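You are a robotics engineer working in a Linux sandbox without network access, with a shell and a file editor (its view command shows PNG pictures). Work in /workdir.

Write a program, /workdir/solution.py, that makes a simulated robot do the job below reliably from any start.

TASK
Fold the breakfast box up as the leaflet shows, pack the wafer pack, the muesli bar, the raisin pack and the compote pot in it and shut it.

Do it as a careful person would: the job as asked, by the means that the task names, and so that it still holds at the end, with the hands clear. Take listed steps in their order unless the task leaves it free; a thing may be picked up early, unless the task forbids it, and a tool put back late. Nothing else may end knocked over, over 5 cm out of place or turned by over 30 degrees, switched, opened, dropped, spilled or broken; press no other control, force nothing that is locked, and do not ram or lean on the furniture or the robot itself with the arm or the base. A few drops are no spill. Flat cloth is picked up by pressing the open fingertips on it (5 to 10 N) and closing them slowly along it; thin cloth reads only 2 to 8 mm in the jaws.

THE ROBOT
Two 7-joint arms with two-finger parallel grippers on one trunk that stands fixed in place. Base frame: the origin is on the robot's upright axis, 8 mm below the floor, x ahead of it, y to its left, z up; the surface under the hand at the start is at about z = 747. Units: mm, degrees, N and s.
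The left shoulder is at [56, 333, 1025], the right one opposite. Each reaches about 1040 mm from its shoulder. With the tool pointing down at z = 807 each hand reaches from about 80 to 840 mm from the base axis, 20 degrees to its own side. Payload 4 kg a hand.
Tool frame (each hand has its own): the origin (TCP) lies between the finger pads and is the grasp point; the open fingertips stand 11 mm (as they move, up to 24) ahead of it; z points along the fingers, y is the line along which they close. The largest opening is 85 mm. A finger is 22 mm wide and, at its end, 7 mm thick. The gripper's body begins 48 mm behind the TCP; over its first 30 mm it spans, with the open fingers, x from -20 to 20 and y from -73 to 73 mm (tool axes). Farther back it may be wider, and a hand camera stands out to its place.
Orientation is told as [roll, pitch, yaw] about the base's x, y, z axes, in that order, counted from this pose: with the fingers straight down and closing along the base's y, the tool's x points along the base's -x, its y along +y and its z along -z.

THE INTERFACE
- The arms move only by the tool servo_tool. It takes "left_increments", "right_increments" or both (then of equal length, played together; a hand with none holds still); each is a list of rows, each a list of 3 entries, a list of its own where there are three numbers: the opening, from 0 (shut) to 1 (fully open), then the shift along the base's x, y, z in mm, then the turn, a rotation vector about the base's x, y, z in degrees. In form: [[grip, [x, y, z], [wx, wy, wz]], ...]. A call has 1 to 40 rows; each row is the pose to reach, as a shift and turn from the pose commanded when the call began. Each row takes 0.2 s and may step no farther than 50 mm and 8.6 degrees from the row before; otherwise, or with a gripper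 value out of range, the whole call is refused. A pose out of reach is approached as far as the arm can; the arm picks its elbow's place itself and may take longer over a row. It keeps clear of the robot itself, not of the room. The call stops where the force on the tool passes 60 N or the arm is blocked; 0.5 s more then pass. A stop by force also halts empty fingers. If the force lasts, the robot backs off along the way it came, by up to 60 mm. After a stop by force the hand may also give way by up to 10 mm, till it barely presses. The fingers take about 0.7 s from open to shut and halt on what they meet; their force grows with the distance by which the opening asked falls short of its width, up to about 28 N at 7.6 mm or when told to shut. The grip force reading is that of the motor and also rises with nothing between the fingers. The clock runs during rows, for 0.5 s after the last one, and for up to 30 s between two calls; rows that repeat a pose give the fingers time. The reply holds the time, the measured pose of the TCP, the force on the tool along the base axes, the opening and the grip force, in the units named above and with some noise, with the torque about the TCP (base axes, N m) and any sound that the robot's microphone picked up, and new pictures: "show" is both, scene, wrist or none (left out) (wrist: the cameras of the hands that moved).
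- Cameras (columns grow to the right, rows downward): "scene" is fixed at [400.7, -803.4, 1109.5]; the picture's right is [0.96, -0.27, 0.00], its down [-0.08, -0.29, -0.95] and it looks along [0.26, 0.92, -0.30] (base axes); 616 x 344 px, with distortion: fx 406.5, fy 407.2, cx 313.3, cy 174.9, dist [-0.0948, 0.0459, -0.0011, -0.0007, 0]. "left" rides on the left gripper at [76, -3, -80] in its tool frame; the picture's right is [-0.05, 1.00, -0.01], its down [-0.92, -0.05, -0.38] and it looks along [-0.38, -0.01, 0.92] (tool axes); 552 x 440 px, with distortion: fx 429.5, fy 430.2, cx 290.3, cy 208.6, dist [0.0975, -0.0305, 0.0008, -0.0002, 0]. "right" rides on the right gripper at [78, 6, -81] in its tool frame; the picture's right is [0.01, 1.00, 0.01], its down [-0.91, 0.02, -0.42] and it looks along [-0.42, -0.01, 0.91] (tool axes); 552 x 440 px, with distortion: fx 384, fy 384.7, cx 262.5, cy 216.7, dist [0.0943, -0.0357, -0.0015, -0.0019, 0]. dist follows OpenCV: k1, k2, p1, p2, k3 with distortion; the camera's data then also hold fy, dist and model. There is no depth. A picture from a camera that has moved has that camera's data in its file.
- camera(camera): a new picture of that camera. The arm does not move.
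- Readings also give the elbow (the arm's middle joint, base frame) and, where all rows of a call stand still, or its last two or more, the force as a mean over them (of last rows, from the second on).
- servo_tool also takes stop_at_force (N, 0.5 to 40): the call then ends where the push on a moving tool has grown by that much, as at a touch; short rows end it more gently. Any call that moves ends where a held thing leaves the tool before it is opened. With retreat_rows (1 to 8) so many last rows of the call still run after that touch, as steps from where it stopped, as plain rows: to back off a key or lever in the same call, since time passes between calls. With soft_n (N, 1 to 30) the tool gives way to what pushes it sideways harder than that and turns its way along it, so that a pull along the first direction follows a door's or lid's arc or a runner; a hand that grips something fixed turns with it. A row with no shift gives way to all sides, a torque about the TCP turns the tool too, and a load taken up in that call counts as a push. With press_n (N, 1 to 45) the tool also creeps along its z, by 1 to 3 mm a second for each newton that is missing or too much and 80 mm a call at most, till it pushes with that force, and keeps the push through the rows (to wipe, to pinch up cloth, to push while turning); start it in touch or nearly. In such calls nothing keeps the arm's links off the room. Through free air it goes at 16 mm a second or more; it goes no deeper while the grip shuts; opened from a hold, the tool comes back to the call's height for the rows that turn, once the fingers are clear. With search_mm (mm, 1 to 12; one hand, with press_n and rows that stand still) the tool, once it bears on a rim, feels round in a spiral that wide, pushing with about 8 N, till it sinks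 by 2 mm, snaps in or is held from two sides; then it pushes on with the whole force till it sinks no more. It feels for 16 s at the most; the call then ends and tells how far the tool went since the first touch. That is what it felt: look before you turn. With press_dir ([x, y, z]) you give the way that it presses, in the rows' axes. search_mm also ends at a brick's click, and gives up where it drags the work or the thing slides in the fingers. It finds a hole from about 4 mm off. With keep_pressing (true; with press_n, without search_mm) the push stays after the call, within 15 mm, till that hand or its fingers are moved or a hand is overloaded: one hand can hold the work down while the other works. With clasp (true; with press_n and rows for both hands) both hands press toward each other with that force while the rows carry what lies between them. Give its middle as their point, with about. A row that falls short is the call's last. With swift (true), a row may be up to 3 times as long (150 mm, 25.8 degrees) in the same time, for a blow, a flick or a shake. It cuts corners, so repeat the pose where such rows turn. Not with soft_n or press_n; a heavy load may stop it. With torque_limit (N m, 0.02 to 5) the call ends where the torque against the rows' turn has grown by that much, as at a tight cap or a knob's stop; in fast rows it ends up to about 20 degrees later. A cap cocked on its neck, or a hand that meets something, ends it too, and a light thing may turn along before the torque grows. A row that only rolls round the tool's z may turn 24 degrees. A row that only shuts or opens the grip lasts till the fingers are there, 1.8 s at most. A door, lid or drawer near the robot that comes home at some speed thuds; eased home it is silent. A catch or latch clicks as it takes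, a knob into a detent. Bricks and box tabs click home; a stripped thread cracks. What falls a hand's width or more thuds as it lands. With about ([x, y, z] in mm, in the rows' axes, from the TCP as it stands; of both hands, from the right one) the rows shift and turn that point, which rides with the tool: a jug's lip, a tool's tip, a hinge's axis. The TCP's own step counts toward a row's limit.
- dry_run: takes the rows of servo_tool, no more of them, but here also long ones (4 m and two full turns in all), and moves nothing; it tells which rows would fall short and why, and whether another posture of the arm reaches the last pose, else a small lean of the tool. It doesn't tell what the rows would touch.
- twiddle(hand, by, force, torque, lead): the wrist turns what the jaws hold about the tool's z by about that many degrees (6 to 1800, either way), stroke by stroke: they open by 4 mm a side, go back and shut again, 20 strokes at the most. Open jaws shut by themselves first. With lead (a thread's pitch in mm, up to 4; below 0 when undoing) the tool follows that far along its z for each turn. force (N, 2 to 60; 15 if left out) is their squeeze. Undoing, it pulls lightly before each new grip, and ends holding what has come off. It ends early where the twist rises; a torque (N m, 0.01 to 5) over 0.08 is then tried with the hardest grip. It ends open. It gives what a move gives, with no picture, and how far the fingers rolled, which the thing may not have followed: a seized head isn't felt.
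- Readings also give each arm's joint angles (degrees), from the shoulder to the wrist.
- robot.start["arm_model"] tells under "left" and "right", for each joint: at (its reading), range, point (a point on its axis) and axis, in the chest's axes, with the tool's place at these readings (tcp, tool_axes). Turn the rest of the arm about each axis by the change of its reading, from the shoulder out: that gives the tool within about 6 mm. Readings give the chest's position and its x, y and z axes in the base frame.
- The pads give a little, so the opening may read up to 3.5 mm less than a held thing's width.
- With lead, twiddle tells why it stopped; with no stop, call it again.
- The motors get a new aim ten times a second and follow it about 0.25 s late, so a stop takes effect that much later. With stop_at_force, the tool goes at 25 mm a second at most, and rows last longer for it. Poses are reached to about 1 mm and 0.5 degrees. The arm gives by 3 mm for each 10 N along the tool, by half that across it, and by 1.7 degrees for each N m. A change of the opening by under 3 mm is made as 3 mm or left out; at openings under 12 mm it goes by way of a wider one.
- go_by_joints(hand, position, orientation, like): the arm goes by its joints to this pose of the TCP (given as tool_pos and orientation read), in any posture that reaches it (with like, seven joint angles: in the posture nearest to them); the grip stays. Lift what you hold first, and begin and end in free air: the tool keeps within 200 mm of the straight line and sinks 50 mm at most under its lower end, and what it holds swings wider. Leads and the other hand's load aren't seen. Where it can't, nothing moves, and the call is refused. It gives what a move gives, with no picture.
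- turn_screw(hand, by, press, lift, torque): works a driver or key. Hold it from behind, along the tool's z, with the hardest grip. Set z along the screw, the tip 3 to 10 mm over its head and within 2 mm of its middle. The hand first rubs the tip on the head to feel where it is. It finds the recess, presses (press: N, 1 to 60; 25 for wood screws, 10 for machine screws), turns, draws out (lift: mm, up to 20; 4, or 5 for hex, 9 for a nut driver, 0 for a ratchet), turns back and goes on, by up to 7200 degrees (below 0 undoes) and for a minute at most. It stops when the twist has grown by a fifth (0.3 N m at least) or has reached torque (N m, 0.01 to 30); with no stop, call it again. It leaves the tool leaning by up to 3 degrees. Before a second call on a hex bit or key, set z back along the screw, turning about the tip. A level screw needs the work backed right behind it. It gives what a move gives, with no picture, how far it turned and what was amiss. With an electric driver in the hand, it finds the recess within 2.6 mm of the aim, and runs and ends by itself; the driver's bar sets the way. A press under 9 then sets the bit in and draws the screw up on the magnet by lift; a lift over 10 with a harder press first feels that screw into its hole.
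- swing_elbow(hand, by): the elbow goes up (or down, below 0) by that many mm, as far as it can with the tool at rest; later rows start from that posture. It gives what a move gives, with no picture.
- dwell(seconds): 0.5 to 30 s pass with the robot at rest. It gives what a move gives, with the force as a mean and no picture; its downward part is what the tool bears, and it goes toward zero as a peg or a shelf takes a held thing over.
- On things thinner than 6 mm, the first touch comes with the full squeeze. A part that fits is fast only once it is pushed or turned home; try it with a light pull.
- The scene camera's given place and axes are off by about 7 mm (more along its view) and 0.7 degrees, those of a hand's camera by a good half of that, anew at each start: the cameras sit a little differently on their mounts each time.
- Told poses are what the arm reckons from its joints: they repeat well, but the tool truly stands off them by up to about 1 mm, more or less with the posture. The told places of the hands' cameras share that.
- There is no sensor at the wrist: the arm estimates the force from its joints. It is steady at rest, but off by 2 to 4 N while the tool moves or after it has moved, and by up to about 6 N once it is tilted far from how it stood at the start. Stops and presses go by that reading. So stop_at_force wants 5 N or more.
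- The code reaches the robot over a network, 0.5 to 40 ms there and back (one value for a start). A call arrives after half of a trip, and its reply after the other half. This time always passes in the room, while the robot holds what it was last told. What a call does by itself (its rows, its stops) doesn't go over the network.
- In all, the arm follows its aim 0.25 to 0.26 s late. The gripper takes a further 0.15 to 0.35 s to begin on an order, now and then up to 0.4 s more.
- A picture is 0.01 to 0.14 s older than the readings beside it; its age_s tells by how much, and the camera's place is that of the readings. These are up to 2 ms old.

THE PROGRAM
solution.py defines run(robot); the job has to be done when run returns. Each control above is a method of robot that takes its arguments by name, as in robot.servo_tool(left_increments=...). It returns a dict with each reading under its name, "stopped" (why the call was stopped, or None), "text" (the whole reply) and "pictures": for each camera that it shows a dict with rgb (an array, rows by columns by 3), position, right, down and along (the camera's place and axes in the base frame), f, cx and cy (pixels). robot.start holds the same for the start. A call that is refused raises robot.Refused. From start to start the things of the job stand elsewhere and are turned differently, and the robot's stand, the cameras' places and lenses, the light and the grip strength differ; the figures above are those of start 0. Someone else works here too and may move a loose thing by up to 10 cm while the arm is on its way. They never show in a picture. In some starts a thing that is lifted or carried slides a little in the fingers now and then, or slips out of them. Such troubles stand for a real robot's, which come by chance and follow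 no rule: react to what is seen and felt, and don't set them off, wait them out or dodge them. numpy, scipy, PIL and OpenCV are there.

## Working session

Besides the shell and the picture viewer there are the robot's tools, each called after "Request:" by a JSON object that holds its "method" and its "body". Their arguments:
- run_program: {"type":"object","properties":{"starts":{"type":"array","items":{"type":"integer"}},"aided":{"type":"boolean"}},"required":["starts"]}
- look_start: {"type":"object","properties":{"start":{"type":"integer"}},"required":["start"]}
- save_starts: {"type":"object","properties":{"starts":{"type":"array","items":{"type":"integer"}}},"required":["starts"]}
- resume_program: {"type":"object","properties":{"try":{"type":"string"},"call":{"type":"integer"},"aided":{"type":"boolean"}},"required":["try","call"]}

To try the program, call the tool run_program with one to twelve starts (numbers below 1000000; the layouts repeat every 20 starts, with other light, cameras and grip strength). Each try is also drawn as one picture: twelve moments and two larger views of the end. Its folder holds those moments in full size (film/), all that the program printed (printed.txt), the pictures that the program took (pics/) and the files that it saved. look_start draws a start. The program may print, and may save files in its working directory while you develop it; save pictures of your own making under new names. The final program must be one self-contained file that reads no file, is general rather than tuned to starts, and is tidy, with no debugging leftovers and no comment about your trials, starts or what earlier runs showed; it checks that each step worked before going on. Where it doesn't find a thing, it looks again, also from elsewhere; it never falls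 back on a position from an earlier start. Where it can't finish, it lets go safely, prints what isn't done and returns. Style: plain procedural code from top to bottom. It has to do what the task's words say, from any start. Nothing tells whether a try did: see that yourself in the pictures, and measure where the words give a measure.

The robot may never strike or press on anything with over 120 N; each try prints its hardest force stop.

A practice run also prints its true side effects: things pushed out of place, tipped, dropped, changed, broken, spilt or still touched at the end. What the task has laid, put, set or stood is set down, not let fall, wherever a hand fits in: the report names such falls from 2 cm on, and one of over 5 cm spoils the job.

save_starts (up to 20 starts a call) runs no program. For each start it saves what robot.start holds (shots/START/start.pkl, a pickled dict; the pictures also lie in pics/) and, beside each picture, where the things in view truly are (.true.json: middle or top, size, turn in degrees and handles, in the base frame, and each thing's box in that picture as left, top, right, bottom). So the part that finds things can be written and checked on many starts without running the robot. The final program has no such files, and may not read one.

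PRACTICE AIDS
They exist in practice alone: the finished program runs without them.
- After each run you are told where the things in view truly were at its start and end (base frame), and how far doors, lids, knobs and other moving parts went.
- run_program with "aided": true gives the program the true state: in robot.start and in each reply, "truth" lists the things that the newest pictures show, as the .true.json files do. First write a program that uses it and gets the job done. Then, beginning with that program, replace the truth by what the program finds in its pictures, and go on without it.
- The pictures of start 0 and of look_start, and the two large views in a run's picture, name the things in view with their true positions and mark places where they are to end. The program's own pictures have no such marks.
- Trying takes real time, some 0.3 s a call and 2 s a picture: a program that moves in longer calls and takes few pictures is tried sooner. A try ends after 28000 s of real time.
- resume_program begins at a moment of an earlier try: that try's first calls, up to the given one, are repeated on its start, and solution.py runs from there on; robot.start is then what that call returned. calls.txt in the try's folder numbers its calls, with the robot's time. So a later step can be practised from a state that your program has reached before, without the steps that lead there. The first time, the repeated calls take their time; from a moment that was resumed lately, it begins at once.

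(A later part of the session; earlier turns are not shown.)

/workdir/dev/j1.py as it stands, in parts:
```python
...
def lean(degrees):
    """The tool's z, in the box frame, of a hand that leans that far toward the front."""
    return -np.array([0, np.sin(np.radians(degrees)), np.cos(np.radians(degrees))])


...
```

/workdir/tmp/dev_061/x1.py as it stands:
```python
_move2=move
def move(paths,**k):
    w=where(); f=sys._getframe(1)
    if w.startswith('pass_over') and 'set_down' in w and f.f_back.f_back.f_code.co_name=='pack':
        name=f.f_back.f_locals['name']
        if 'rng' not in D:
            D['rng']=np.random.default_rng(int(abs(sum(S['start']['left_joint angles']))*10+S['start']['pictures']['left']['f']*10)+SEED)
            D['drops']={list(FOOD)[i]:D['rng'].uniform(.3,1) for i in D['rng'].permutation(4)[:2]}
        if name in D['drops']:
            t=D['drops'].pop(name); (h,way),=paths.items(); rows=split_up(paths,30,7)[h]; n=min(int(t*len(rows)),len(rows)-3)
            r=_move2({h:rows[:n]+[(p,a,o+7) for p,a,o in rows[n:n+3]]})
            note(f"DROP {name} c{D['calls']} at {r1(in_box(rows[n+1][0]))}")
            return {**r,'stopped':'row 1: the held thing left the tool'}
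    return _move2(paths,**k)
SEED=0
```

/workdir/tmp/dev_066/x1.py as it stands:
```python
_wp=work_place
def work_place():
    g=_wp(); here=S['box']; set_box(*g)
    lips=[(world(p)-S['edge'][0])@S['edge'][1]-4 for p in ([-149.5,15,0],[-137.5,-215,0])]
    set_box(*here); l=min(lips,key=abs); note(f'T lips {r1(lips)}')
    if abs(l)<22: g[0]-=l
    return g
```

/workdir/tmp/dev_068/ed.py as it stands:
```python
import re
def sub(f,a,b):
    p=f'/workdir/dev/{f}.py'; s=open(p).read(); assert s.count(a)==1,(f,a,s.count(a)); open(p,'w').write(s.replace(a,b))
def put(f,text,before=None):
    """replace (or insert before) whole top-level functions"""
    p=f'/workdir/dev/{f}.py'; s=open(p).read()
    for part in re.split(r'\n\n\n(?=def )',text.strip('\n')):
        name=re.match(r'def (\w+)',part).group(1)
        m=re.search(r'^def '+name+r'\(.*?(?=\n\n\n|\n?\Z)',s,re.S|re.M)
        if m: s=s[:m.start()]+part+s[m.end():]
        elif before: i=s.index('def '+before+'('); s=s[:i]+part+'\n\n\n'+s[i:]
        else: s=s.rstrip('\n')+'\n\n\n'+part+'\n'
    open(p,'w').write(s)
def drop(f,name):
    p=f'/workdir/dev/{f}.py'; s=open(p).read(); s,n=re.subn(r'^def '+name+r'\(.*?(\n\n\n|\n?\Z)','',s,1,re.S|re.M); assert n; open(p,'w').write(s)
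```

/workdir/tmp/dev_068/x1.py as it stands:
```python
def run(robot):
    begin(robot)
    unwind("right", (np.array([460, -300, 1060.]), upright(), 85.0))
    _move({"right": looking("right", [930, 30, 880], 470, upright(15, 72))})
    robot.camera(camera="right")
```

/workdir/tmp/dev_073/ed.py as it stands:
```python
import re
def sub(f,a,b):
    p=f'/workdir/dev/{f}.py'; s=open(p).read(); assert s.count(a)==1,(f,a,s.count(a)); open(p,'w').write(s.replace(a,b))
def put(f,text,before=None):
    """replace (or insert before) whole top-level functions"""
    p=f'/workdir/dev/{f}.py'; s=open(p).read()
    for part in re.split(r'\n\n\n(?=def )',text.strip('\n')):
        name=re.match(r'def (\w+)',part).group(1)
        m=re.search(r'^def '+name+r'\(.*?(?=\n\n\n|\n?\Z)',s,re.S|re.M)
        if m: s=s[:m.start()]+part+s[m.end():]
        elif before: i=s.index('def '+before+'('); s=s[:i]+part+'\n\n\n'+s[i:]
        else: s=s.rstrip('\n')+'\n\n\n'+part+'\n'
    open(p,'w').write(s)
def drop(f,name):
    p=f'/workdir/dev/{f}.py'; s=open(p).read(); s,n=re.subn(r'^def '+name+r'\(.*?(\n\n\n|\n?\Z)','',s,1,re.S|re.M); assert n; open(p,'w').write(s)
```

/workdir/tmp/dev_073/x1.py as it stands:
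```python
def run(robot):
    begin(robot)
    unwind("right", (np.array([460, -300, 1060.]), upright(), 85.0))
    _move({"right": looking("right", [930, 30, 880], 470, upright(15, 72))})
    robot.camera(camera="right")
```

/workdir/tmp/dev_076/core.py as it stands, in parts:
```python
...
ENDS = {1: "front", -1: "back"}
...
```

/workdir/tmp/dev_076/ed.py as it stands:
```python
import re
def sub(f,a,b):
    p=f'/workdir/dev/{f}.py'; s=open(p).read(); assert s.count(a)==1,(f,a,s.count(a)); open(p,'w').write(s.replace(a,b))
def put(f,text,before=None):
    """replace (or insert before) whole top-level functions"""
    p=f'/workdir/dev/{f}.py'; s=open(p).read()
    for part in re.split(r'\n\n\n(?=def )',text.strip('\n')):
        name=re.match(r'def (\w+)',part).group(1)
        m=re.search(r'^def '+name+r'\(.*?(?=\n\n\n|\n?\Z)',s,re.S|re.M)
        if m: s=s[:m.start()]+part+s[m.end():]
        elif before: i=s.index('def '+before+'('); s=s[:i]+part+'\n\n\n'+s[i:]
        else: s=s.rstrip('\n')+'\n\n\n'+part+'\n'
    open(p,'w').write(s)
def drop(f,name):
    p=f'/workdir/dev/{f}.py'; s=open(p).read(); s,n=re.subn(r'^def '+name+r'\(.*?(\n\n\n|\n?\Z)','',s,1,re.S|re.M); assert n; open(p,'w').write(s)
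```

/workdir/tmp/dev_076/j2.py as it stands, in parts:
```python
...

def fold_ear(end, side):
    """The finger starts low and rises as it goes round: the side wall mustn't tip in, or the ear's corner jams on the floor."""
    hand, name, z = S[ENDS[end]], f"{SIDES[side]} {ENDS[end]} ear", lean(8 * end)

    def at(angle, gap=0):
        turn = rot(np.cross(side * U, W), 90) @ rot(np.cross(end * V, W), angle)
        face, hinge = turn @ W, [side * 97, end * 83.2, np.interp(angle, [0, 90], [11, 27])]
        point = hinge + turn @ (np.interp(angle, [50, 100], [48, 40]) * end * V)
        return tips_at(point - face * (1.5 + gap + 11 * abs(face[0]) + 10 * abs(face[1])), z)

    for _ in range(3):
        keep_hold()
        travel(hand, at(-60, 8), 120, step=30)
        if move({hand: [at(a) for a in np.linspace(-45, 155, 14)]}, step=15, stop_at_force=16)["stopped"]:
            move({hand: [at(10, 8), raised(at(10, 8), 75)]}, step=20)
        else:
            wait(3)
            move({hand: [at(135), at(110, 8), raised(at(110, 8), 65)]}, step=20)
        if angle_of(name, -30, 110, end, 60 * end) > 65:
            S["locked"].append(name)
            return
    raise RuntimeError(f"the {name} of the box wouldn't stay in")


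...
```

```bash
cd /workdir && grep -n "" runs/083_start323/log.txt | sed -n '/== fold_front_wall/,$p' | cut -d: -f2- | cut -c1-170 | head -60; sed -n 250,294p runs/082_start323/calls.txt | tr '\n' ';'
```

```text
== fold_front_wall c268 t=500
m take_front_wall:4<raise_lid:2 c269 t=502 l[0.6, 82.8, 79.1] F[2, 0, 0] o35.6 g0
m take_front_wall:5<raise_lid:2 c270 t=505 l[0.8, 82.1, 34.6] F[0, -1, -1] o9.6 g26
m look_at_box:18<raise_lid:3 c271 t=506 r[33.6, -141.1, 296.7] F[1, -1, 0] o85.2 g0
b look_at_box:20<raise_lid:3 c272 q=0.97 [537.9, 91.3, 359.9] box[1.1, -0.3, -0.1] 0.1
m tilt_box:1<push_back_wall_up:3 c273 t=508 l[0.4, 91.7, 34.6] F[1, -1, 1] o9.6 g27
m push_back_wall_up:4<raise_lid:4 c274 t=512 r[1.1, -314.4, 35.5] F[-1, -2, 1] o0.0 g19
m tilt_box:1<push_back_wall_up:5 c275 t=514 l[1.0, 82.6, 35.3] F[1, 1, 0] o9.6 g26
m push_back_wall_up:6<raise_lid:4 c276 t=517 r[0.7, -172.7, 123.2] F[0, -5, 1] o0.0 g19
m push_back_wall_up:7<raise_lid:4 c277 t=521 r[-0.0, -72.8, 78.8] F[0, -7, 2] o81.5 g2
m push_back_wall_up:9<raise_lid:4 c279 t=529 r[0.9, -253.4, 57.1] F[0, -1, 1] o39.7 g0
m push_back_wall_up:10<raise_lid:4 c280 t=532 r[0.4, -360.2, 270.6] F[1, -2, 0] o85.2 g0
m leave_front_wall:2<raise_lid:5 c281 t=534 l[1.0, 82.2, 35.5] F[2, 1, -1] o29.4 g0
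m leave_front_wall:3<raise_lid:5 c282 t=535 l[0.9, 82.6, 111.2] F[1, 2, 0] o29.4 g0
m look_at_box:18<lid_is_up:3 c283 t=537 l[68.9, 41.5, 279.7] F[0, -1, 0] o85.2 g0
b look_at_box:20<lid_is_up:3 c284 q=0.78 [536.8, 90.7, 359.9] Lbe=86 Lid=29 box[1.2, -0.7, -0.1] 0.1
a lid_is_up:3<raise_lid:6 c284 back wall 45 true -0.2
== raise_lid c285 t=538
m rock_back:2<hold:5 c286 t=541 l[0.4, -99.3, 112.9] F[1, 0, 1] o0.0 g21
m rock_back:3<hold:5 c287 t=545 l[0.8, -200.4, 12.2] F[1, -1, 2] o0.0 g21
m hold:7<fold_wings_and_flap:2 c288 t=546 l[0.8, -200.5, 12.1] F[1, -1, 2] o0.0 g21
m hold:10<fold_wings_and_flap:2 c289 t=548 l[0.5, -200.3, 2.4] F[3, 1, 40] o0.0 g21
m hold:11<fold_wings_and_flap:2 c290 t=549 l[0.5, -200.3, 2.3] F[2, 2, 42] o0.0 g21
m look_at_box:18<hold:12 c291 t=551 r[33.1, -341.2, 296.4] F[0, 0, 1] o85.2 g0
b look_at_box:20<hold:12 c292 q=0.91 [537.7, 87.7, 359.7] Bw=32 Lid=13 box[-0.5, -26.7, 72.9] 0.3 tilt45
m raise_edge:13<crease:15 c293 t=556 r[2.9, -370.2, 9.5] F[0, 0, 2] o36.3 g0
m raise_edge:14<crease:15 c294 t=558 r[2.2, -359.6, 0.3] F[2, -15, 4] o36.3 g0
m raise_edge:15<crease:15 c295 t=560 r[0.1, -359.2, 4.5] F[3, -9, 0] o35.6 g0
m raise_edge:20<crease:15 c296 t=562 r[-16.6, -338.3, 28.9] F[0, -4, 4] o0.0 g16
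m crease:16<fold_wings_and_flap:3 c297 t=564 r[-33.1, -306.4, 37.9] F[2, -3, 1] o0.0 g16
!h crease:19<fold_wings_and_flap:3 stopped in row 5 (right hand): the held thing left the tool; the commanded pose is now the measured one
m crease:19<fold_wings_and_flap:3 c300 t=568 r[-34.6, -352.7, 83.5] F[0, 1, 0] o0.0 g21
m look_at_box:18<crease:21 c301 t=571 r[32.5, -429.6, 295.5] F[-1, 0, 0] o85.2 g0
b look_at_box:20<crease:21 c302 q=0.93 [537.5, 87.9, 359.7] Fl=53 box[-0.4, -26.9, 72.9] 0.3 tilt45
a crease:21<fold_wings_and_flap:3 c302 flap 50 true 52.9
m raise_edge:13<crease:15 c303 t=575 r[160.8, -234.1, 8.4] F[1, 0, 1] o36.3 g0
m raise_edge:14<crease:15 c304 t=577 r[150.5, -234.3, 0.0] F[18, 0, 6] o36.3 g0
m raise_edge:15<crease:15 c305 t=580 r[149.9, -236.9, 3.8] F[12, 1, -1] o36.0 g0
m raise_edge:20<crease:15 c306 t=582 r[131.6, -254.3, 27.6] F[7, 1, 3] o0.0 g16
!h crease:16<fold_wings_and_flap:5 stopped in row 11 (right hand): the held thing left the tool; the commanded pose is now the measured one
m crease:16<fold_wings_and_flap:5 c308 t=586 r[67.0, -269.5, 9.3] F[3, 0, 6] o0.0 g20
m crease:19<fold_wings_and_flap:5 c310 t=593 r[124.6, -269.9, 96.4] F[2, 0, 1] o0.0 g20
m look_at_box:18<crease:21 c311 t=595 r[31.8, -362.2, 294.6] F[0, 0, 1] o85.2 g0
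b look_at_box:20<crease:21 c312 q=0.93 [537.7, 87.3, 359.6] Lw=99 box[-0.5, -26.3, 72.9] 0.4 tilt45
a crease:21<fold_wings_and_flap:5 c312 far wing 99 true 98.9
m raise_edge:13<crease:15 c313 t=599 r[-161.6, -234.1, 6.5] F[-1, 1, 2] o36.3 g0
m true_up:5<raise_edge:13 c314 t=599 r[-161.2, -234.5, 9.3] F[0, 0, 1] o36.3 g0
m raise_edge:14<crease:15 c315 t=601 r[-149.2, -234.5, -0.7] F[-12, 0, 2] o36.0 g0
m raise_edge:15<crease:15 c316 t=604 r[-147.8, -236.7, 4.6] F[-9, 3, -3] o36.0 g0
m raise_edge:20<crease:15 c317 t=606 r[-128.7, -252.6, 29.0] F[-3, 2, -2] o0.0 g15
!h crease:16<fold_wings_and_flap:5 stopped in row 10 (right hand): the held thing left the tool; the commanded pose is now the measured one
m crease:16<fold_wings_and_flap:5 c319 t=610 r[-66.8, -270.1, 12.1] F[0, 1, 5] o0.0 g18
m crease:19<fold_wings_and_flap:5 c321 t=617 r[-123.9, -270.0, 97.4] F[1, 1, -1] o0.0 g18
m look_at_box:18<crease:21 c322 t=619 r[34.0, -362.8, 295.5] F[-1, 0, 0] o85.2 g0
b look_at_box:20<crease:21 c323 q=0.96 [537.7, 88.3, 359.6] Rw=96 box[-0.5, -27.3, 72.9] 0.4 tilt45
a crease:21<fold_wings_and_flap:5 c323 near wing 97 true 95.6
m stand_back:3<fold_wings_and_flap:7 c324 t=622 r[-71.4, -574.7, 287.4] F[1, 1, 2] o85.2 g0
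m lift_off:3<unhold:1 c325 t=624 l[0.5, -197.9, 18.4] F[2, 0, 0] o0.0 g22
m lift_off:6<unhold:1 c326 t=627 l[0.8, -124.0, 106.8] F[2, -1, 0] o0.0 g21
m look_at_box:18<unhold:2 c327 t=630 l[68.9, 40.8, 277.8] F[2, 0, 0] o84.9 g0
250 457.5 s servo_tool;251 461.1 s dwell;252 464.4 s servo_tool;253 466.9 s servo_tool;254 469.6 s servo_tool;255 473.7 s servo_tool;256 475.0 s servo_tool;257 476.1 s servo_tool;258 477.9 s servo_tool;259 479.6 s servo_tool;260 482.5 s servo_tool;261 484.2 s servo_tool;262 486.1 s servo_tool;263 488.3 s servo_tool;264 489.4 s servo_tool;265 492.1 s servo_tool;266 492.1 s camera;267 493.3 s servo_tool;268 494.7 s servo_tool;269 497.5 s servo_tool;270 497.6 s camera;271 500.3 s servo_tool;272 502.5 s servo_tool;273 504.6 s servo_tool;274 504.6 s camera;275 506.0 s servo_tool;276 510.9 s servo_tool;277 512.4 s servo_tool;278 515.3 s servo_tool;279 519.6 s servo_tool;280 525.2 s dwell;281 528.7 s servo_tool;282 532.0 s servo_tool;283 534.1 s servo_tool;284 535.2 s servo_tool;285 537.3 s servo_tool;286 537.3 s camera;287 539.6 s servo_tool;288 543.8 s servo_tool;289 544.5 s servo_tool;290 546.4 s servo_tool;291 547.8 s servo_tool;292 548.7 s servo_tool;293 548.7 s camera;294 552.7 s servo_tool;
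```

```bash
cd /workdir && cat > tmp/probe.py <<'E'
def run(robot):
    print("\n".join(l[:200] for l in robot.start["text"].split("\n") if any(k in l for k in ("stop","force","heard","reach","tool_pos","time"))))
    T={}
    for c in ("scene","left","right"):
        t=robot.camera(camera=c).get("truth",[])
        t=t.get("things",t) if isinstance(t,dict) else t
        T.update({x["name"]:x for x in t})
    for n,t in T.items():
        if n=="breakfast box" or "lid" in n or "back" in n: print(n,t.get("centre"),t.get("now"),t.get("tilt"))
E
cp tmp/probe.py solution.py
python3 - <<'E'
import cv2,numpy as np
d='runs/082_start323/pics/'
N=['330_left','337_right','348_right','359_right']
T=[]
for n in N:
    im=cv2.resize(cv2.imread(d+n+'.png'),(368,293),interpolation=cv2.INTER_AREA); cv2.putText(im,n,(3,15),0,.55,(0,255,255),2); T.append(im)
cv2.imwrite('tmp/a.png',np.hstack(T))
E
```

```text
(no output)
```

Request:
{"method": "resume_program", "body": {"try": "082_start323", "call": 292, "aided": true}}

```text
start 323: the program ran to its end; ended at 549 s after 3 calls; force stops 0; side effects: bb box lid is still touched; picture: runs/084_start323/film.png
truly, at the start (base frame, mm): breakfast box middle [610.0, 12.0, 738.0], turned 175.0 degrees; wafer pack middle [527.0, 334.0, 747.0], turned 56.0 degrees; breakfast box inside top [610.0, 10.0, 739.0], turned 175.0 degrees; muesli bar middle [707.0, 378.0, 746.0], turned -127.0 degrees; raisin pack middle [609.0, -487.0, 746.0], turned 120.0 degrees; compote pot middle [736.0, -391.0, 749.0], turned 65.0 degrees; breakfast box right front ear middle [498.0, 135.0, 738.0], turned to -0.0 degrees (shut 90.0, open 0.0); breakfast box inner wall middle [626.0, 183.0, 738.0], turned to -0.0 degrees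 (shut 90.0, open 0.0); breakfast box wall top middle [623.0, 154.0, 738.0], turned to -0.0 degrees (shut 90.0, open 0.0); breakfast box front wall middle [621.0, 124.0, 738.0], turned to -0.0 degrees (shut 90.0, open 0.0); breakfast box right side middle [487.0, 23.0, 738.0], turned to 0.0 degrees (shut 90.0, open 0.0); breakfast box right lid wing middle [477.0, -201.0, 738.0], turned to 0.0 degrees (shut 90.0, open 0.0); breakfast box lid middle [589.0, -209.0, 738.0], turned to 0.0 degrees (shut 90.0, open 0.0); breakfast box right back ear middle [477.0, -89.0, 738.0], turned to 0.0 degrees (shut 90.0, open 0.0); breakfast box back wall middle [599.0, -101.0, 738.0], turned to -0.0 degrees (shut 90.0, open 0.0); breakfast box lid flap middle [579.0, -312.0, 738.0], turned to 0.0 degrees (shut 90.0, open 0.0)
truly, at the end (base frame, mm): breakfast box middle [536.0, 92.0, 743.0], turned -180.0 degrees; wafer pack middle [526.0, 486.0, 747.0], turned 0.0 degrees; muesli bar middle [703.0, 480.0, 746.0], turned 180.0 degrees; raisin pack middle [609.0, -487.0, 746.0], turned 120.0 degrees; compote pot middle [736.0, -391.0, 749.0], turned 65.0 degrees; breakfast box lid middle [538.0, -129.0, 738.0], turned to 0.0 degrees (shut 90.0, open 0.0); breakfast box back wall middle [537.0, -21.0, 738.0], turned to 3.1 degrees (shut 90.0, open 0.0); breakfast box right lid wing middle [425.0, -133.0, 738.0], turned to 0.1 degrees (shut 90.0, open 0.0); breakfast box right back ear middle [469.0, 3.0, 764.0], turned to 83.4 degrees (shut 90.0, open 0.0); breakfast box left lid wing middle [650.0, -132.0, 738.0], turned to 0.1 degrees (shut 90.0, open 0.0); breakfast box left back ear middle [605.0, 3.0, 765.0], turned to 81.5 degrees (shut 90.0, open 0.0); breakfast box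 lid flap middle [538.0, -233.0, 738.0], turned to 0.1 degrees (shut 90.0, open 0.0); breakfast box right side middle [440.0, 90.0, 769.0], turned to 89.8 degrees (shut 90.0, open 0.0); breakfast box left side middle [633.0, 91.0, 769.0], turned to 89.2 degrees (shut 90.0, open 0.0); breakfast box inner wall middle [536.0, 170.0, 774.0], turned to 90.6 degrees (shut 90.0, open 0.0); breakfast box wall top middle [536.0, 172.0, 800.0], turned to 88.6 degrees (shut 90.0, open 0.0)
truly, parts that move: breakfast box right front ear turns from 90 (shut) to 0 (open) degrees: -0 at the start, -34.1 to 147.3 on the way, 89.6 at the end; breakfast box inner wall turns from 90 (shut) to 0 (open) degrees: -0 at the start, -0 to 108.3 on the way, 90.6 at the end; breakfast box wall top turns from 90 (shut) to 0 (open) degrees: -0 at the start, -0.1 to 103.1 on the way, 88.6 at the end; breakfast box front wall turns from 90 (shut) to 0 (open) degrees: -0 at the start, -0 to 90.6 on the way, 89.5 at the end; breakfast box right side turns from 90 (shut) to 0 (open) degrees: 0 at the start, 0 to 148.4 on the way, 89.8 at the end; breakfast box right lid wing turns from 90 (shut) to 0 (open) degrees: 0 at the start, 0 to 0.1 on the way, 0.1 at the end; breakfast box lid turns from 90 (shut) to 0 (open) degrees: 0 at the start, -1 to 127 on the way, 0 at the end; breakfast box right back ear turns from 90 (shut) to 0 (open) degrees: 0 at the start, -34.1 to 147 on the way, 83.4 at the end
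time: 548.7
left_tool_pos: [534.4, -98.0, 761.6]
left_contact_force: [2.1, -3.1, 41.3]
left_grip_force: 20.9
right_tool_pos: [566.8, -251.4, 1042.8]
right_contact_force: [-0.2, 1.0, 1.2]
right_grip_force: 0.1
breakfast box [536.0, 92.0, 743.0] None 3
breakfast box lid [538.0, -129.0, 738.0] 0.0 None
breakfast box back wall [537.0, -21.0, 738.0] 3.1 None
breakfast box right lid wing [425.0, -133.0, 738.0] 0.1 None
breakfast box right back ear [469.0, 3.0, 764.0] 83.4 None
breakfast box left lid wing [650.0, -132.0, 738.0] 0.1 None
breakfast box left back ear [605.0, 3.0, 765.0] 81.5 None
breakfast box lid flap [538.0, -233.0, 738.0] 0.1 None
```

View /workdir/tmp/a.png

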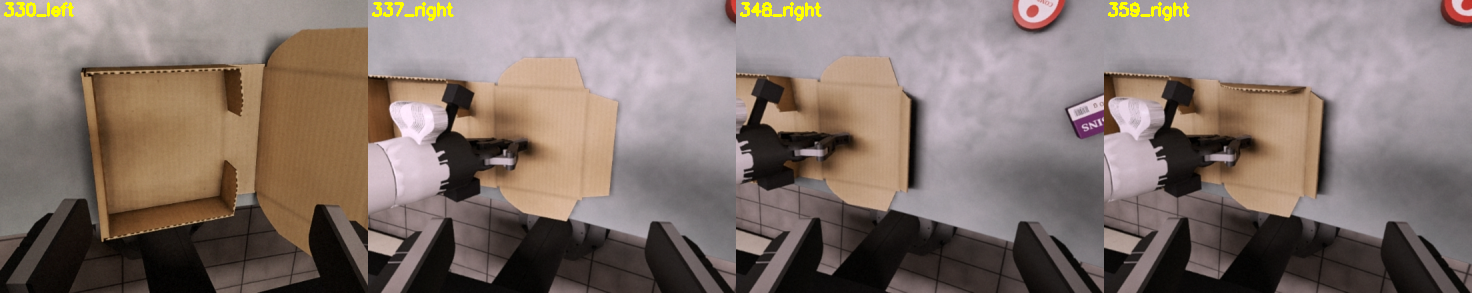

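Request:
{"method": "resume_program", "body": {"try": "082_start323", "call": 278, "aided": true}}

```text
start 323: the program ran to its end; ended at 515 s after 3 calls; force stops 0; side effects: bb box front is still touched; bb box inner is still touched; bb box lid is still touched; picture: runs/085_start323/film.png
truly, at the start (base frame, mm): breakfast box middle [610.0, 12.0, 738.0], turned 175.0 degrees; wafer pack middle [527.0, 334.0, 747.0], turned 56.0 degrees; breakfast box inside top [610.0, 10.0, 739.0], turned 175.0 degrees; muesli bar middle [707.0, 378.0, 746.0], turned -127.0 degrees; raisin pack middle [609.0, -487.0, 746.0], turned 120.0 degrees; compote pot middle [736.0, -391.0, 749.0], turned 65.0 degrees; breakfast box right front ear middle [498.0, 135.0, 738.0], turned to -0.0 degrees (shut 90.0, open 0.0); breakfast box inner wall middle [626.0, 183.0, 738.0], turned to -0.0 degrees (shut 90.0, open 0.0); breakfast box wall top middle [623.0, 154.0, 738.0], turned to -0.0 degrees (shut 90.0, open 0.0); breakfast box front wall middle [621.0, 124.0, 738.0], turned to -0.0 degrees (shut 90.0, open 0.0); breakfast box right side middle [487.0, 23.0, 738.0], turned to 0.0 degrees (shut 90.0, open 0.0); breakfast box right lid wing middle [477.0, -201.0, 738.0], turned to 0.0 degrees (shut 90.0, open 0.0); breakfast box lid middle [589.0, -209.0, 738.0], turned to 0.0 degrees (shut 90.0, open 0.0); breakfast box right back ear middle [477.0, -89.0, 738.0], turned to 0.0 degrees (shut 90.0, open 0.0); breakfast box back wall middle [599.0, -101.0, 738.0], turned to -0.0 degrees (shut 90.0, open 0.0); breakfast box lid flap middle [579.0, -312.0, 738.0], turned to 0.0 degrees (shut 90.0, open 0.0)
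truly, at the end (base frame, mm): breakfast box middle [536.0, 93.0, 738.0], turned -180.0 degrees; wafer pack middle [526.0, 486.0, 747.0], turned 0.0 degrees; breakfast box inside top [537.0, 91.0, 739.0], turned -180.0 degrees; muesli bar middle [703.0, 480.0, 746.0], turned 180.0 degrees; breakfast box wall top middle [536.0, 176.0, 791.0], turned to 88.8 degrees (shut 90.0, open 0.0); breakfast box inner wall middle [536.0, 173.0, 765.0], turned to 91.6 degrees (shut 90.0, open 0.0); breakfast box front wall middle [536.0, 180.0, 765.0], turned to 89.5 degrees (shut 90.0, open 0.0); breakfast box lid middle [538.0, -68.0, 831.0], turned to 57.3 degrees (shut 90.0, open 0.0); breakfast box lid flap middle [538.0, -97.0, 930.0], turned to 1.3 degrees (shut 90.0, open 0.0); breakfast box right lid wing middle [425.0, -70.0, 834.0], turned to 0.0 degrees (shut 90.0, open 0.0); breakfast box left lid wing middle [650.0, -68.0, 834.0], turned to 0.0 degrees (shut 90.0, open 0.0); breakfast box right side middle [440.0, 92.0, 765.0], turned to 90.2 degrees (shut 90.0, open 0.0); breakfast box left side middle [633.0, 94.0, 765.0], turned to 89.6 degrees (shut 90.0, open 0.0); breakfast box back wall middle [537.0, -19.0, 745.0], turned to 16.2 degrees (shut 90.0, open 0.0); breakfast box right back ear middle [470.0, 6.0, 764.0], turned to 83.5 degrees (shut 90.0, open 0.0); breakfast box left back ear middle [605.0, 6.0, 765.0], turned to 81.6 degrees (shut 90.0, open 0.0)
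truly, parts that move: breakfast box right front ear turns from 90 (shut) to 0 (open) degrees: -0 at the start, -34.1 to 147.3 on the way, 89.6 at the end; breakfast box inner wall turns from 90 (shut) to 0 (open) degrees: -0 at the start, -0 to 108.3 on the way, 91.6 at the end; breakfast box wall top turns from 90 (shut) to 0 (open) degrees: -0 at the start, -0.1 to 103.1 on the way, 88.8 at the end; breakfast box front wall turns from 90 (shut) to 0 (open) degrees: -0 at the start, -0 to 90.6 on the way, 89.5 at the end; breakfast box right side turns from 90 (shut) to 0 (open) degrees: 0 at the start, 0 to 148.4 on the way, 90.2 at the end; breakfast box right lid wing turns from 90 (shut) to 0 (open) degrees: 0 at the start, 0 to 0 on the way, 0 at the end; breakfast box lid turns from 90 (shut) to 0 (open) degrees: 0 at the start, -1 to 57.3 on the way, 57.3 at the end; breakfast box right back ear turns from 90 (shut) to 0 (open) degrees: 0 at the start, -34.1 to 147 on the way, 83.5 at the end
time: 515.3
left_tool_pos: [534.4, 176.9, 797.1]
left_contact_force: [1.0, 2.0, 0.7]
left_grip_force: 25.8
right_tool_pos: [535.9, -102.5, 868.4]
right_contact_force: [-1.3, -4.0, 1.7]
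right_grip_force: 19.2
breakfast box [537.0, 93.0, 738.0] None 0
breakfast box lid [538.0, -68.0, 831.0] 57.3 None
breakfast box lid flap [538.0, -97.0, 930.0] 1.3 None
breakfast box right lid wing [425.0, -70.0, 834.0] 0.0 None
breakfast box left lid wing [650.0, -68.0, 834.0] 0.0 None
breakfast box back wall [537.0, -19.0, 745.0] 16.2 None
breakfast box right back ear [470.0, 6.0, 764.0] 83.5 None
breakfast box left back ear [605.0, 6.0, 765.0] 81.6 None
```

```bash
cd /workdir && python3 - <<'E'
import glob,re,os
for f in sorted(glob.glob('runs/0[5-8]*/log.txt')):
    L=open(f).read().split('\n')
    if not any(l.startswith('== raise_lid') for l in L): continue
    k=[i for i,l in enumerate(L) if l.startswith('== raise_lid')][0]
    ears=[l.split(' ear ')[1] for l in L[:k] if l.startswith('a ') and 'back ear' in l]
    lid=[l.split(' lid ')[1] for l in L[:k] if l.startswith('a ') and ' lid ' in l]
    bw=[l.split('back wall ')[1].split()[0] for l in L[:k] if l.startswith('a ') and 'back wall' in l]
    F=[re.search(r'F\[.*?\]',l)[0] for l in L[:k] if re.match(r'm push_back_wall_up:[67]',l)]
    tr=' '.join(x for l in L[:k] for x in re.findall(r'(?:[LR]be|Lid|Bw)=\d\d+',l))
    print(f.split('/')[1][:3],f.split('start')[1][:-8],[e.split()[0] for e in ears],lid[-1:],bw,F,tr[-60:])
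E
./F measure rim_points
```

```text
052 11 ['83', '84'] [] ['38'] [] Lbe=83 Rbe=84
052 16 ['79', '83'] [] ['39'] [] Rbe=82 Lbe=84
053 0 ['82', '86'] [] ['39'] ['F[-5, -5, 1]'] Lbe=83 Rbe=84
053 1 ['84', '83'] [] ['42'] ['F[-4, -6, 3]'] Lbe=84 Rbe=84
053 2 ['83', '87'] [] ['38'] ['F[-4, -7, 1]'] Rbe=84 Lbe=84
053 3 ['81', '83'] [] ['39'] ['F[0, -9, 1]'] Lbe=82 Rbe=85
053 4 ['85', '82'] [] ['40'] ['F[-4, -10, 4]'] Lbe=85 Rbe=83
053 5 ['81', '81'] [] ['41'] ['F[-1, -8, 2]'] Lbe=83 Rbe=83 Lbe=85
053 6 ['88', '81'] [] ['40'] ['F[-1, -6, 1]'] Lbe=84 Rbe=81
053 7 ['82', '82'] [] ['39'] ['F[1, -6, 1]'] Lbe=84 Rbe=84
053 8 ['85', '83'] [] ['40'] ['F[0, -3, 3]'] Lbe=84 Rbe=82
053 9 ['84', '85'] [] ['40'] ['F[1, -4, 1]'] Lbe=83 Rbe=83
055 10 ['82', '84'] [] ['39'] ['F[0, -8, 2]'] Lbe=83 Rbe=84
055 11 ['81', '83'] [] ['39'] ['F[1, -9, 0]'] Lbe=83 Rbe=84
055 12 ['82', '84'] [] ['39'] ['F[-3, -7, 2]'] Lbe=84 Rbe=84
055 13 ['85', '82'] [] ['40'] ['F[-2, -1, 0]'] Lbe=85 Rbe=83
055 14 ['83', '84'] [] ['39'] ['F[-3, -4, -3]'] Rbe=83 Lbe=84
055 15 ['82', '83'] [] ['40'] ['F[-2, -5, 0]'] Lbe=84 Rbe=84 Lbe=85
055 16 ['80', '83'] [] ['40'] ['F[-2, -5, 1]'] Rbe=82 Lbe=85
055 17 ['81', '80'] [] ['40'] ['F[0, -6, 1]'] Lbe=82 Rbe=82
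055 18 ['83', '83'] [] ['41'] ['F[0, -8, -1]'] Lbe=83 Rbe=83
055 19 ['82', '84'] [] ['39'] ['F[0, -5, -2]'] Lbe=84 Rbe=82
058 22 ['84', '83'] [] ['38'] ['F[1, -5, -1]'] Rbe=84 Lbe=83
058 26 ['85', '83'] [] ['39'] ['F[-1, -7, -1]'] Lbe=84 Rbe=84
058 30 ['82', '85'] [] ['40'] ['F[0, -5, 2]'] Lbe=83 Rbe=84
058 31 ['80', '82'] [] ['40'] ['F[0, -4, -4]'] Lbe=83 Rbe=84
058 33 ['82', '84'] [] ['41'] ['F[-1, -3, -1]'] Lbe=83 Rbe=85
058 34 ['81', '86'] [] ['40'] ['F[-2, -6, 0]'] Rbe=83 Lbe=84
058 35 ['82', '83'] [] ['41'] ['F[-1, -10, -1]'] Lbe=84 Rbe=84
058 36 ['81', '82'] [] ['39'] ['F[-2, -1, 1]'] Rbe=83 Lbe=83
058 37 ['86', '86'] [] ['40'] ['F[-3, -7, 0]'] Lbe=83 Rbe=84
058 39 ['83', '83'] [] ['40'] ['F[-2, -6, 3]'] Lbe=84 Rbe=83
061 40 ['81', '83'] [] ['39'] ['F[0, -4, 0]'] Lbe=84 Rbe=85 Lbe=85
061 41 ['82', '85'] [] ['40'] ['F[2, -4, 1]'] Lbe=84 Rbe=84 Lbe=85
061 42 ['82', '82'] [] ['38'] ['F[4, -9, 3]'] Rbe=82 Lbe=84
061 43 ['82', '80'] [] ['41'] ['F[-3, -2, -2]'] Lbe=84 Rbe=82
061 44 ['80', '84'] [] ['41'] ['F[0, -6, 3]'] Lbe=82 Rbe=83 Lbe=85
061 45 ['82', '83'] [] ['41'] ['F[-3, -6, 1]'] Lbe=84 Rbe=83
061 47 ['81', '83'] [] ['40'] ['F[-1, -5, 4]'] Lbe=83 Rbe=85 Lbe=85
061 48 ['83', '85'] [] ['40'] ['F[1, -4, -4]'] Lbe=84 Rbe=84 Lbe=85
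061 49 ['84', '85'] [] ['40'] ['F[-3, -7, 2]'] Lbe=84 Rbe=83 Lbe=86
061 52 ['84', '86'] [] ['40'] ['F[-4, -6, 3]'] Lbe=83 Rbe=84
063 41 ['84', '84'] [] ['39'] ['F[1, -3, 0]'] Lbe=83 Rbe=84 Lbe=86
063 45 ['83', '83'] [] ['40'] ['F[0, -3, 2]'] Lbe=85 Rbe=83
063 46 ['85', '84'] [] ['39'] ['F[1, -1, 0]'] Lbe=84 Rbe=83
063 49 ['84', '85'] [] ['39'] ['F[-1, -3, 1]'] Lbe=83 Rbe=83 Lbe=85
063 51 ['84', '83'] [] ['39'] ['F[2, -2, -1]'] Lbe=83 Rbe=84 Lbe=85
063 52 ['83', '85'] [] ['44'] ['F[-6, -3, 4]'] Lbe=82 Rbe=84 Lid=14
063 53 ['82', '82'] [] ['40'] ['F[-1, -7, 0]'] Lbe=84 Rbe=83
065 100 ['82', '84'] [] ['38'] ['F[-1, -2, 2]'] Lbe=83 Rbe=83
065 102 ['83', '84'] [] ['39'] ['F[-1, -4, 0]'] Rbe=84 Lbe=86
065 103 ['83', '83'] [] ['40'] ['F[-2, -8, 1]'] Lbe=85 Rbe=83
065 106 ['81', '82'] [] ['39'] ['F[3, -3, 0]'] Lbe=84 Rbe=83
065 110 ['86', '83'] [] ['39'] ['F[3, -7, 2]'] Lbe=84 Rbe=83
065 112 ['82', '83'] [] ['39'] ['F[2, -4, 1]'] Lbe=84 Rbe=83
065 114 ['84', '84'] [] ['39'] ['F[3, -5, -1]'] Rbe=84 Lbe=84
065 115 ['85', '81'] [] ['42'] ['F[0, -4, 0]'] Lbe=85 Rbe=82 Lid=12
065 117 ['83', '82'] [] ['40'] ['F[-1, -5, 1]'] Lbe=85 Rbe=83
065 118 ['83', '83'] [] ['41'] ['F[0, -4, 0]'] Lbe=84 Rbe=84 Lbe=86
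068 200 ['81', '81'] [] ['38'] ['F[-1, -4, 0]'] Lbe=84 Rbe=83
068 210 ['84', '84'] [] ['39'] ['F[3, -3, 0]'] Lbe=83 Rbe=83 Lbe=85
068 211 ['82', '82'] [] ['39'] ['F[0, -4, 0]'] Lbe=84 Rbe=83
068 212 ['82', '85'] [] ['39'] ['F[-3, -4, -1]'] Lbe=83 Rbe=84
068 213 ['84', '83'] [] ['40'] ['F[5, -4, 3]'] Lbe=84 Rbe=82 Lid=12
068 214 ['84', '85'] [] ['37'] ['F[3, -6, -1]'] Rbe=83 Lbe=83 Rbe=85
068 215 ['83', '83'] [] ['40'] ['F[-2, -3, 0]'] Lbe=84 Rbe=83
068 216 ['81', '81'] [] ['44'] ['F[-1, -4, 3]'] Rbe=82 Lbe=82 Lid=15
068 217 ['84', '83'] [] ['40'] ['F[-5, -1, -1]'] Lbe=83 Rbe=84
068 218 ['83', '81'] [] ['41'] ['F[2, -3, 1]'] Lbe=84 Rbe=82 Lbe=85
068 219 ['82', '84'] [] ['39'] ['F[-2, -7, 0]'] Lbe=83 Rbe=86
068 232 ['84', '86'] [] ['39'] ['F[-3, -5, 0]'] Lbe=84 Rbe=83
070 200 [] [] ['55'] ['F[-1, 1, 1]'] Lid=51 Rbe=90 Lbe=90 Bw=90 Lid=32 Rbe=86 Bw=43 Lid=27 Lbe=86
071 200 [] [] ['49'] ['F[-2, -2, 1]', 'F[-2, -3, 1]'] Rbe=83 Lbe=84 Lbe=86 Lid=29
072 220 ['82', '83'] [] ['46'] ['F[-1, -5, 1]', 'F[1, -7, 2]'] Lbe=83 Rbe=84 Lid=26
072 221 ['80', '84'] [] ['44'] ['F[0, -4, 1]', 'F[-1, -6, 1]'] Lbe=83 Rbe=84 Lid=26
072 222 ['82', '82'] [] ['45'] ['F[-1, -4, 4]', 'F[-2, -7, 4]'] Rbe=84 Lbe=83 Lid=27
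072 223 ['86', '83'] [] ['45'] ['F[0, -4, 0]', 'F[2, -4, 3]'] Lbe=85 Rbe=82 Lid=36
072 224 ['82', '82'] [] ['46'] ['F[1, -3, 0]', 'F[3, -4, 2]'] Lbe=84 Rbe=84 Lid=23
072 225 ['83', '83'] [] ['43'] ['F[-2, -4, 1]', 'F[-2, -8, 2]'] Lbe=84 Rbe=84 Lid=28
072 226 ['85', '84'] [] ['39'] ['F[2, -4, 3]', 'F[3, -5, 2]'] Lbe=86 Rbe=83 Lid=13
072 227 ['83', '81'] [] ['46'] ['F[4, -2, 3]', 'F[5, -4, 4]'] Lbe=84 Rbe=83 Lid=27
072 228 ['80', '83'] [] ['44'] ['F[4, 0, 0]', 'F[5, -4, 2]'] Lbe=83 Rbe=84 Lid=28
072 229 ['81', '85'] [] ['39'] ['F[-2, -5, -1]', 'F[2, -7, 2]'] Lbe=84 Rbe=83 Lid=36
073 230 ['83', '83'] [] ['42'] ['F[0, -3, 2]', 'F[1, -2, 4]'] Lbe=83 Rbe=84 Lid=34
073 231 ['84', '85'] [] ['44'] ['F[2, -4, 2]', 'F[0, -4, 4]'] Lbe=84 Rbe=83 Lbe=86 Lid=34
073 232 ['83', '87'] [] ['39'] ['F[-3, -3, 0]', 'F[-3, -6, 3]'] Lbe=83 Rbe=84 Lid=35
073 233 ['83', '85'] [] ['36'] ['F[-1, 0, 1]', 'F[0, -3, 2]'] Lbe=84 Rbe=84 Lid=25
073 234 ['82', '85'] [] ['37'] ['F[4, 0, 1]', 'F[4, 0, 3]'] Rbe=83 Lbe=83 Lid=34
073 235 ['82', '82'] [] ['45'] ['F[-3, -5, 0]', 'F[-1, -8, 0]'] Lbe=83 Rbe=84 Lid=27
073 236 ['81', '83'] [] ['38'] ['F[-2, -2, -3]', 'F[-1, -2, 0]'] Rbe=83 Lbe=84 Lid=34
073 237 ['84', '82'] [] ['37'] ['F[2, -1, 0]', 'F[2, -5, 0]'] Lbe=85 Rbe=83
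073 238 ['86', '83'] [] ['46'] ['F[3, -4, 0]', 'F[3, -6, 0]'] Lbe=83 Rbe=85 Lid=25
073 239 ['81', '83'] [] ['38'] ['F[0, 0, 0]', 'F[2, -3, 2]'] Lbe=83 Rbe=83 Lbe=85 Lid=34
083 323 ['87', '83'] [] ['45'] ['F[0, -5, 1]', 'F[0, -7, 2]'] Lbe=84 Rbe=83 Lbe=86 Lid=29
def measure(pic, name, least, most):
    """The angle of that panel's crease at which its outline, with all that hangs on it, lies best on the picture's edges
    and on the dashes that the flutes make along a cut."""
    names, card, scores = [name], card_map(pic), {}
    for other, (parent, *_) in PANELS.items():
        names += [other] * (parent in names)
    for angle in np.arange(least, most, 1.0):
        S["angles"][name] = angle
        _, pixels, normals = rim_points(pic, names)
        edge = np.max([contrast(pic, pixels + k * normals, normals) for k in (-1.5, -0.5, 0.5)], 0)
        flutes = contrast(pic, pixels - 2 * normals, normals[:, ::-1] * [1, -1])
        fits = (np.minimum(edge / 0.08, 1) + np.minimum(flutes / 0.04, 1)) * (sample(card, pixels - 2.5 * normals) > 0.4) - 0.5
        scores[angle] = (fits * sample(pic["open"], pixels)).sum()
    S["angles"][name] = max(scores, key=scores.get)
    return S["angles"][name]

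def rim_points(pic, names):
    """Points round these panels' outlines in the picture: as weights on the box's corners, as pixels, and the outward normals."""
    corners = box_corners()
    flat, each = project(pic, corners).astype(np.float32), np.eye(len(corners))
    weights, ways, first = [], [], 0
    for name, (*_, outline) in PANELS.items():
        ring = first + cv2.convexHull(flat[first:first + 2 * len(outline)], returnPoints=False)[:, 0]
        first += 2 * len(outline)
        for a, b in zip(ring, np.roll(ring, -1)) if name in names else ():
            n = int(np.linalg.norm(corners[b] - corners[a]) / 5)
            weights.append(each[a] + np.outer((np.arange(n) + 0.5) / max(n, 1), each[b] - each[a]))
            ways.append(np.tile(unit(corners[b] - corners[a]), (n, 1)))
    weights = np.vstack(weights)
    pixels = project(pic, weights @ corners)
    way = project(pic, weights @ corners + np.vstack(ways)) - pixels
    return weights, pixels, way[:, ::-1] * [1, -1] / (np.linalg.norm(way, axis=1, keepdims=True) + 1e-9)
```

```bash
cd /workdir && python3 - <<'E'
import re
s=open('runs/068_start200/solution.py').read()
for n in ('raise_lid','push_back_wall_up'):
    m=re.search(r'^def '+n+r'\(.*?(?=\n\n\n|\n?\Z)',s,re.S|re.M)
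    if m: print(m.group(0)+'\n')
E
./F jaws_at forced lean tips_at corner_at travel true_up; cat dev/x1.py | head -40
```

```text
def raise_lid():
    for _ in range(3):
        take_front_wall()
        look_at_box(-1, -60)
        if S["angles"].get("back wall", 0) < 15:
            lift_lid()
        push_back_wall_up()
        leave_front_wall()
        if lid_is_up():
            return
    raise RuntimeError("the lid wouldn't stay up")

def push_back_wall_up():
    """Gets under the lid and stands the back wall up with one finger, while the other bears the lid."""
    hand = S["back"]
    move({hand: [jaws_at(-1, -385, 130, 60, 0), jaws_at(-1, -340, 30, 68, 0)]}, step=25)
    move({hand: [jaws_at(-1, *(-86.6 * V - rot(U, -a) @ (r * V))[1:], 68, 0) for a, r in ((10, 185), (25, 175), (40, 165), (55, 150))]}, step=20)
    move({hand: jaws_at(-1, -135, 112, 72, 80, finger=-1)}, step=8)
    move({hand: jaws_at(-1, -88.1, 38, 72, 80, 6 * V, finger=1)}, step=8)
    wait(5)
    move({hand: [jaws_at(-1, -150, 38, 72, 80, finger=1), jaws_at(-1, -260, 38, 72, 40, finger=1)]}, step=20)
    move({hand: [jaws_at(-1, -330, 70, 65, 40), jaws_at(-1, -340, 250, 30, 85)]})

def jaws_at(end, v, w, tilt, opening, force=(0, 0, 0), finger=0):
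    """The hand of that end, leaning outward, with its outer finger (1), inner finger (-1) or middle (0) at v, w."""
    z = lean(end * tilt)
    middle = np.array([0, v, w]) - end * finger * np.cross(U, z) * opening / 2
    return forced(S[ENDS[end]], tips_at(middle, z, U, opening), force)

def forced(hand, pose, force):
    return pushing(hand, pose, S["axes"] @ np.asarray(force, float))

def lean(degrees):
    """The tool's z, in the box frame, of a hand that leans that far toward the front."""
    return -np.array([0, np.sin(np.radians(degrees)), np.cos(np.radians(degrees))])

def tips_at(point, z=-W, x=U, opening=0.0):
    """The pose with the middle between the fingertips at point; all in the box frame."""
    axes = tool_axes(S["axes"] @ z, S["axes"] @ x)
    return world(point) - axes[:, 2] * tip_reach(opening), axes, opening

def corner_at(point, way, z=-W, x=U, opening=0.0):
    """The pose whose fingertips reach just as low as point, and just as far along way."""
    tcp, axes, _ = tips_at(point, z, x, opening)
    corners = np.array([(a * 11, b * (7 + opening / 2), 0) for a in (-1, 1) for b in (-1, 1)]) @ axes.T
    way = S["axes"] @ way
    return tcp - way * (corners @ way).max() - W * corners[:, 2].min(), axes, opening

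def travel(hand, pose, clear, **options):
    """Goes to pose, keeping the TCP at least clear above the table on the way. False if it was stopped."""
    here = S["cmd"][hand]
    way = [raised(p, max(0, S["table"] + clear - p[0][2])) for p in (here, pose)]
    near = np.linalg.norm((here[0] - pose[0])[:2]) < 40
    if move({hand: [pose] if near else way + [pose]}, **{"step": 42, "turn": 8.4, **options})["stopped"]:
        return False
    true_up(hand)
    return True

def true_up(hand):
    """In free air: makes up for what stops and presses have shifted the robot's own aim."""
    aim, (tcp, axes) = S["cmd"][hand], told_pose(S["last"], hand)
    if np.linalg.norm(tcp - aim[0]) > 2 or Rot.from_matrix(axes @ aim[1].T).magnitude() > 0.017:
        resync(hand)
        move({hand: aim})

def trial():
    hand=S['front']
    S["cmd"][hand]=jaws_at(1, 83.2, 3, 0, 0, -4 * W)
    for w, push in ((3, 9), (10, 9), (12, 16), (12, 22)):  # tabs that drag on the floor come free as the hand eases up
        pinched = move({hand: jaws_at(1, 83.2, w, 0, 0, (0, push, -6))}, step=2, hold=4)[hand + "_opening"]
        if pinched < 11:
            break
    move({hand: [jaws_at(1, 83.2, 3, 0, 0), jaws_at(1, 83.2, 8, 0, 30)]}, hold=4)
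    move({hand: [jaws_at(1, 83.2, 75, 0, 30), jaws_at(1, 82, 70, 0, 0)]}, hold=3)
    move({hand: [jaws_at(1, 82, 57, 0, 0), jaws_at(1, 82, 56, 0, 0, -20 * W)]}, step=4)
    move({hand: jaws_at(1, 82, 110, 0, 0)})
STEPS=[(trial,'')]
```

```bash
cd /workdir && cp -r dev tmp/dev_081 && python3 - <<'E'
import glob,re
for f in sorted(glob.glob('runs/07[23]*/log.txt')):
    L=open(f).read().split('\n')
    print(f[5:17],[l.split('back wall ')[1].replace(' true ','/') for l in L if l.startswith('a ') and 'back wall' in l],' '.join(x for l in L for x in re.findall(r'(?:Lid|Bw)=\d+',l)), sorted(set(x for l in L for x in re.findall(r'tilt\d+',l))))
E
python3 - <<'E'
import sys; sys.path.insert(0,'/workdir/dev')
from ed import *
import subprocess
f='j1' if 'def fold_ear' in open('/workdir/dev/j1.py').read() else 'j2'
print(f)
sub(f,"np.linspace(-45, 155, 14)]","np.linspace(-45, furthest, 14)]")
sub(f,'''{ENDS[end]} ear", lean(8 * end)
''','''{ENDS[end]} ear", lean(8 * end)
    furthest = 155 if end > 0 else 165  # a back ear that springs out past square holds the back wall down
''')
E
./M -u fold_wings_and_flap
```

```text
072_start220 ['46/0.0', '30/30.7', '30/30.8'] Lid=26 Bw=32 Lid=12 Bw=31 Lid=19 Lid=91 ['tilt31', 'tilt45']
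072_start221 ['44/0.0', '28/28.3', '28/28.3'] Lid=26 Bw=32 Lid=12 Bw=30 Bw=28 Lid=17 Lid=12 Lid=18 Lid=93 ['tilt40', 'tilt42', 'tilt44']
072_start222 ['45/0.0', '25/27.8', '26/27.8'] Lid=27 Bw=32 Lid=12 Bw=29 Bw=28 Lid=18 Lid=12 Lid=18 Lid=93 ['tilt39', 'tilt41', 'tilt45']
072_start223 ['45/-0.1', '28/30.7', '28/30.7'] Lid=36 Bw=31 Lid=15 Lid=24 Lid=93 ['tilt45']
072_start224 ['46/0.0', '28/30.2', '28/30.2'] Lid=23 Bw=32 Lid=11 Bw=30 Lid=17 Lid=92 ['tilt30', 'tilt43']
072_start225 ['43/0.0', '29/30.5', '28/30.5'] Lid=28 Bw=32 Lid=12 Bw=30 Lid=19 Lid=92 ['tilt30', 'tilt45']
072_start226 ['39/-0.1', '26/32.3', '27/30.4'] Lid=13 Bw=32 Lid=6 Lid=9 Bw=30 Lid=93 ['tilt38']
072_start227 ['46/0.1', '57/31.9', '32/31.9'] Lid=27 Bw=32 Lid=13 Lid=21 Lid=92 ['tilt30', 'tilt45']
072_start228 ['44/0.0', '29/32.1', '29/32.1'] Lid=28 Bw=32 Lid=13 Lid=20 Lid=93 ['tilt31', 'tilt45']
072_start229 ['39/0.0', '26/27.7', '26/27.7'] Lid=36 Bw=28 Lid=14 Lid=22 Lid=93 ['tilt42']
073_start230 ['42/-0.0', '27/29.6', '27/28.1'] Lid=34 Bw=30 Lid=14 Lid=23 Lid=92 ['tilt44']
073_start231 ['44/0.1', '28/31.8', '28/31.8'] Lid=34 Bw=32 Lid=14 Lid=22 Lid=93 ['tilt46']
073_start232 ['39/0.1', '27/30.3', '28/28.4'] Lid=35 Bw=30 Lid=14 Lid=22 Bw=28 Lid=93 ['tilt45']
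073_start233 ['36/0.2', '28/30.3', '28/30.3'] Lid=25 Bw=32 Lid=12 Bw=30 Lid=18 Lid=93 ['tilt30', 'tilt44']
073_start234 ['37/-0.1', '29/30.1', '29/30.1'] Lid=34 Bw=30 Lid=14 Lid=22 Lid=93 ['tilt44']
073_start235 ['45/-0.0', '29/30.3', '27/30.3'] Lid=27 Bw=32 Lid=13 Bw=30 Lid=20 Lid=91 ['tilt30', 'tilt45']
073_start236 ['38/0.0', '26/29.5', '27/27.6'] Lid=34 Bw=30 Lid=14 Bw=28 Lid=22 Lid=92 ['tilt43']
073_start237 ['37/-0.0', '22/30.5', '22/30.7'] Lid=8 Bw=33 Lid=4 Bw=30 Lid=5 Lid=93 ['tilt36']
073_start238 ['46/-0.1', '24/29.7', '27/29.7'] Lid=25 Bw=32 Lid=12 Bw=30 Lid=18 Lid=90 ['tilt44']
073_start239 ['38/0.1', '24/29.5', '25/27.2'] Lid=34 Bw=29 Lid=14 Lid=22 Bw=27 Lid=93 ['tilt44']
j2
```

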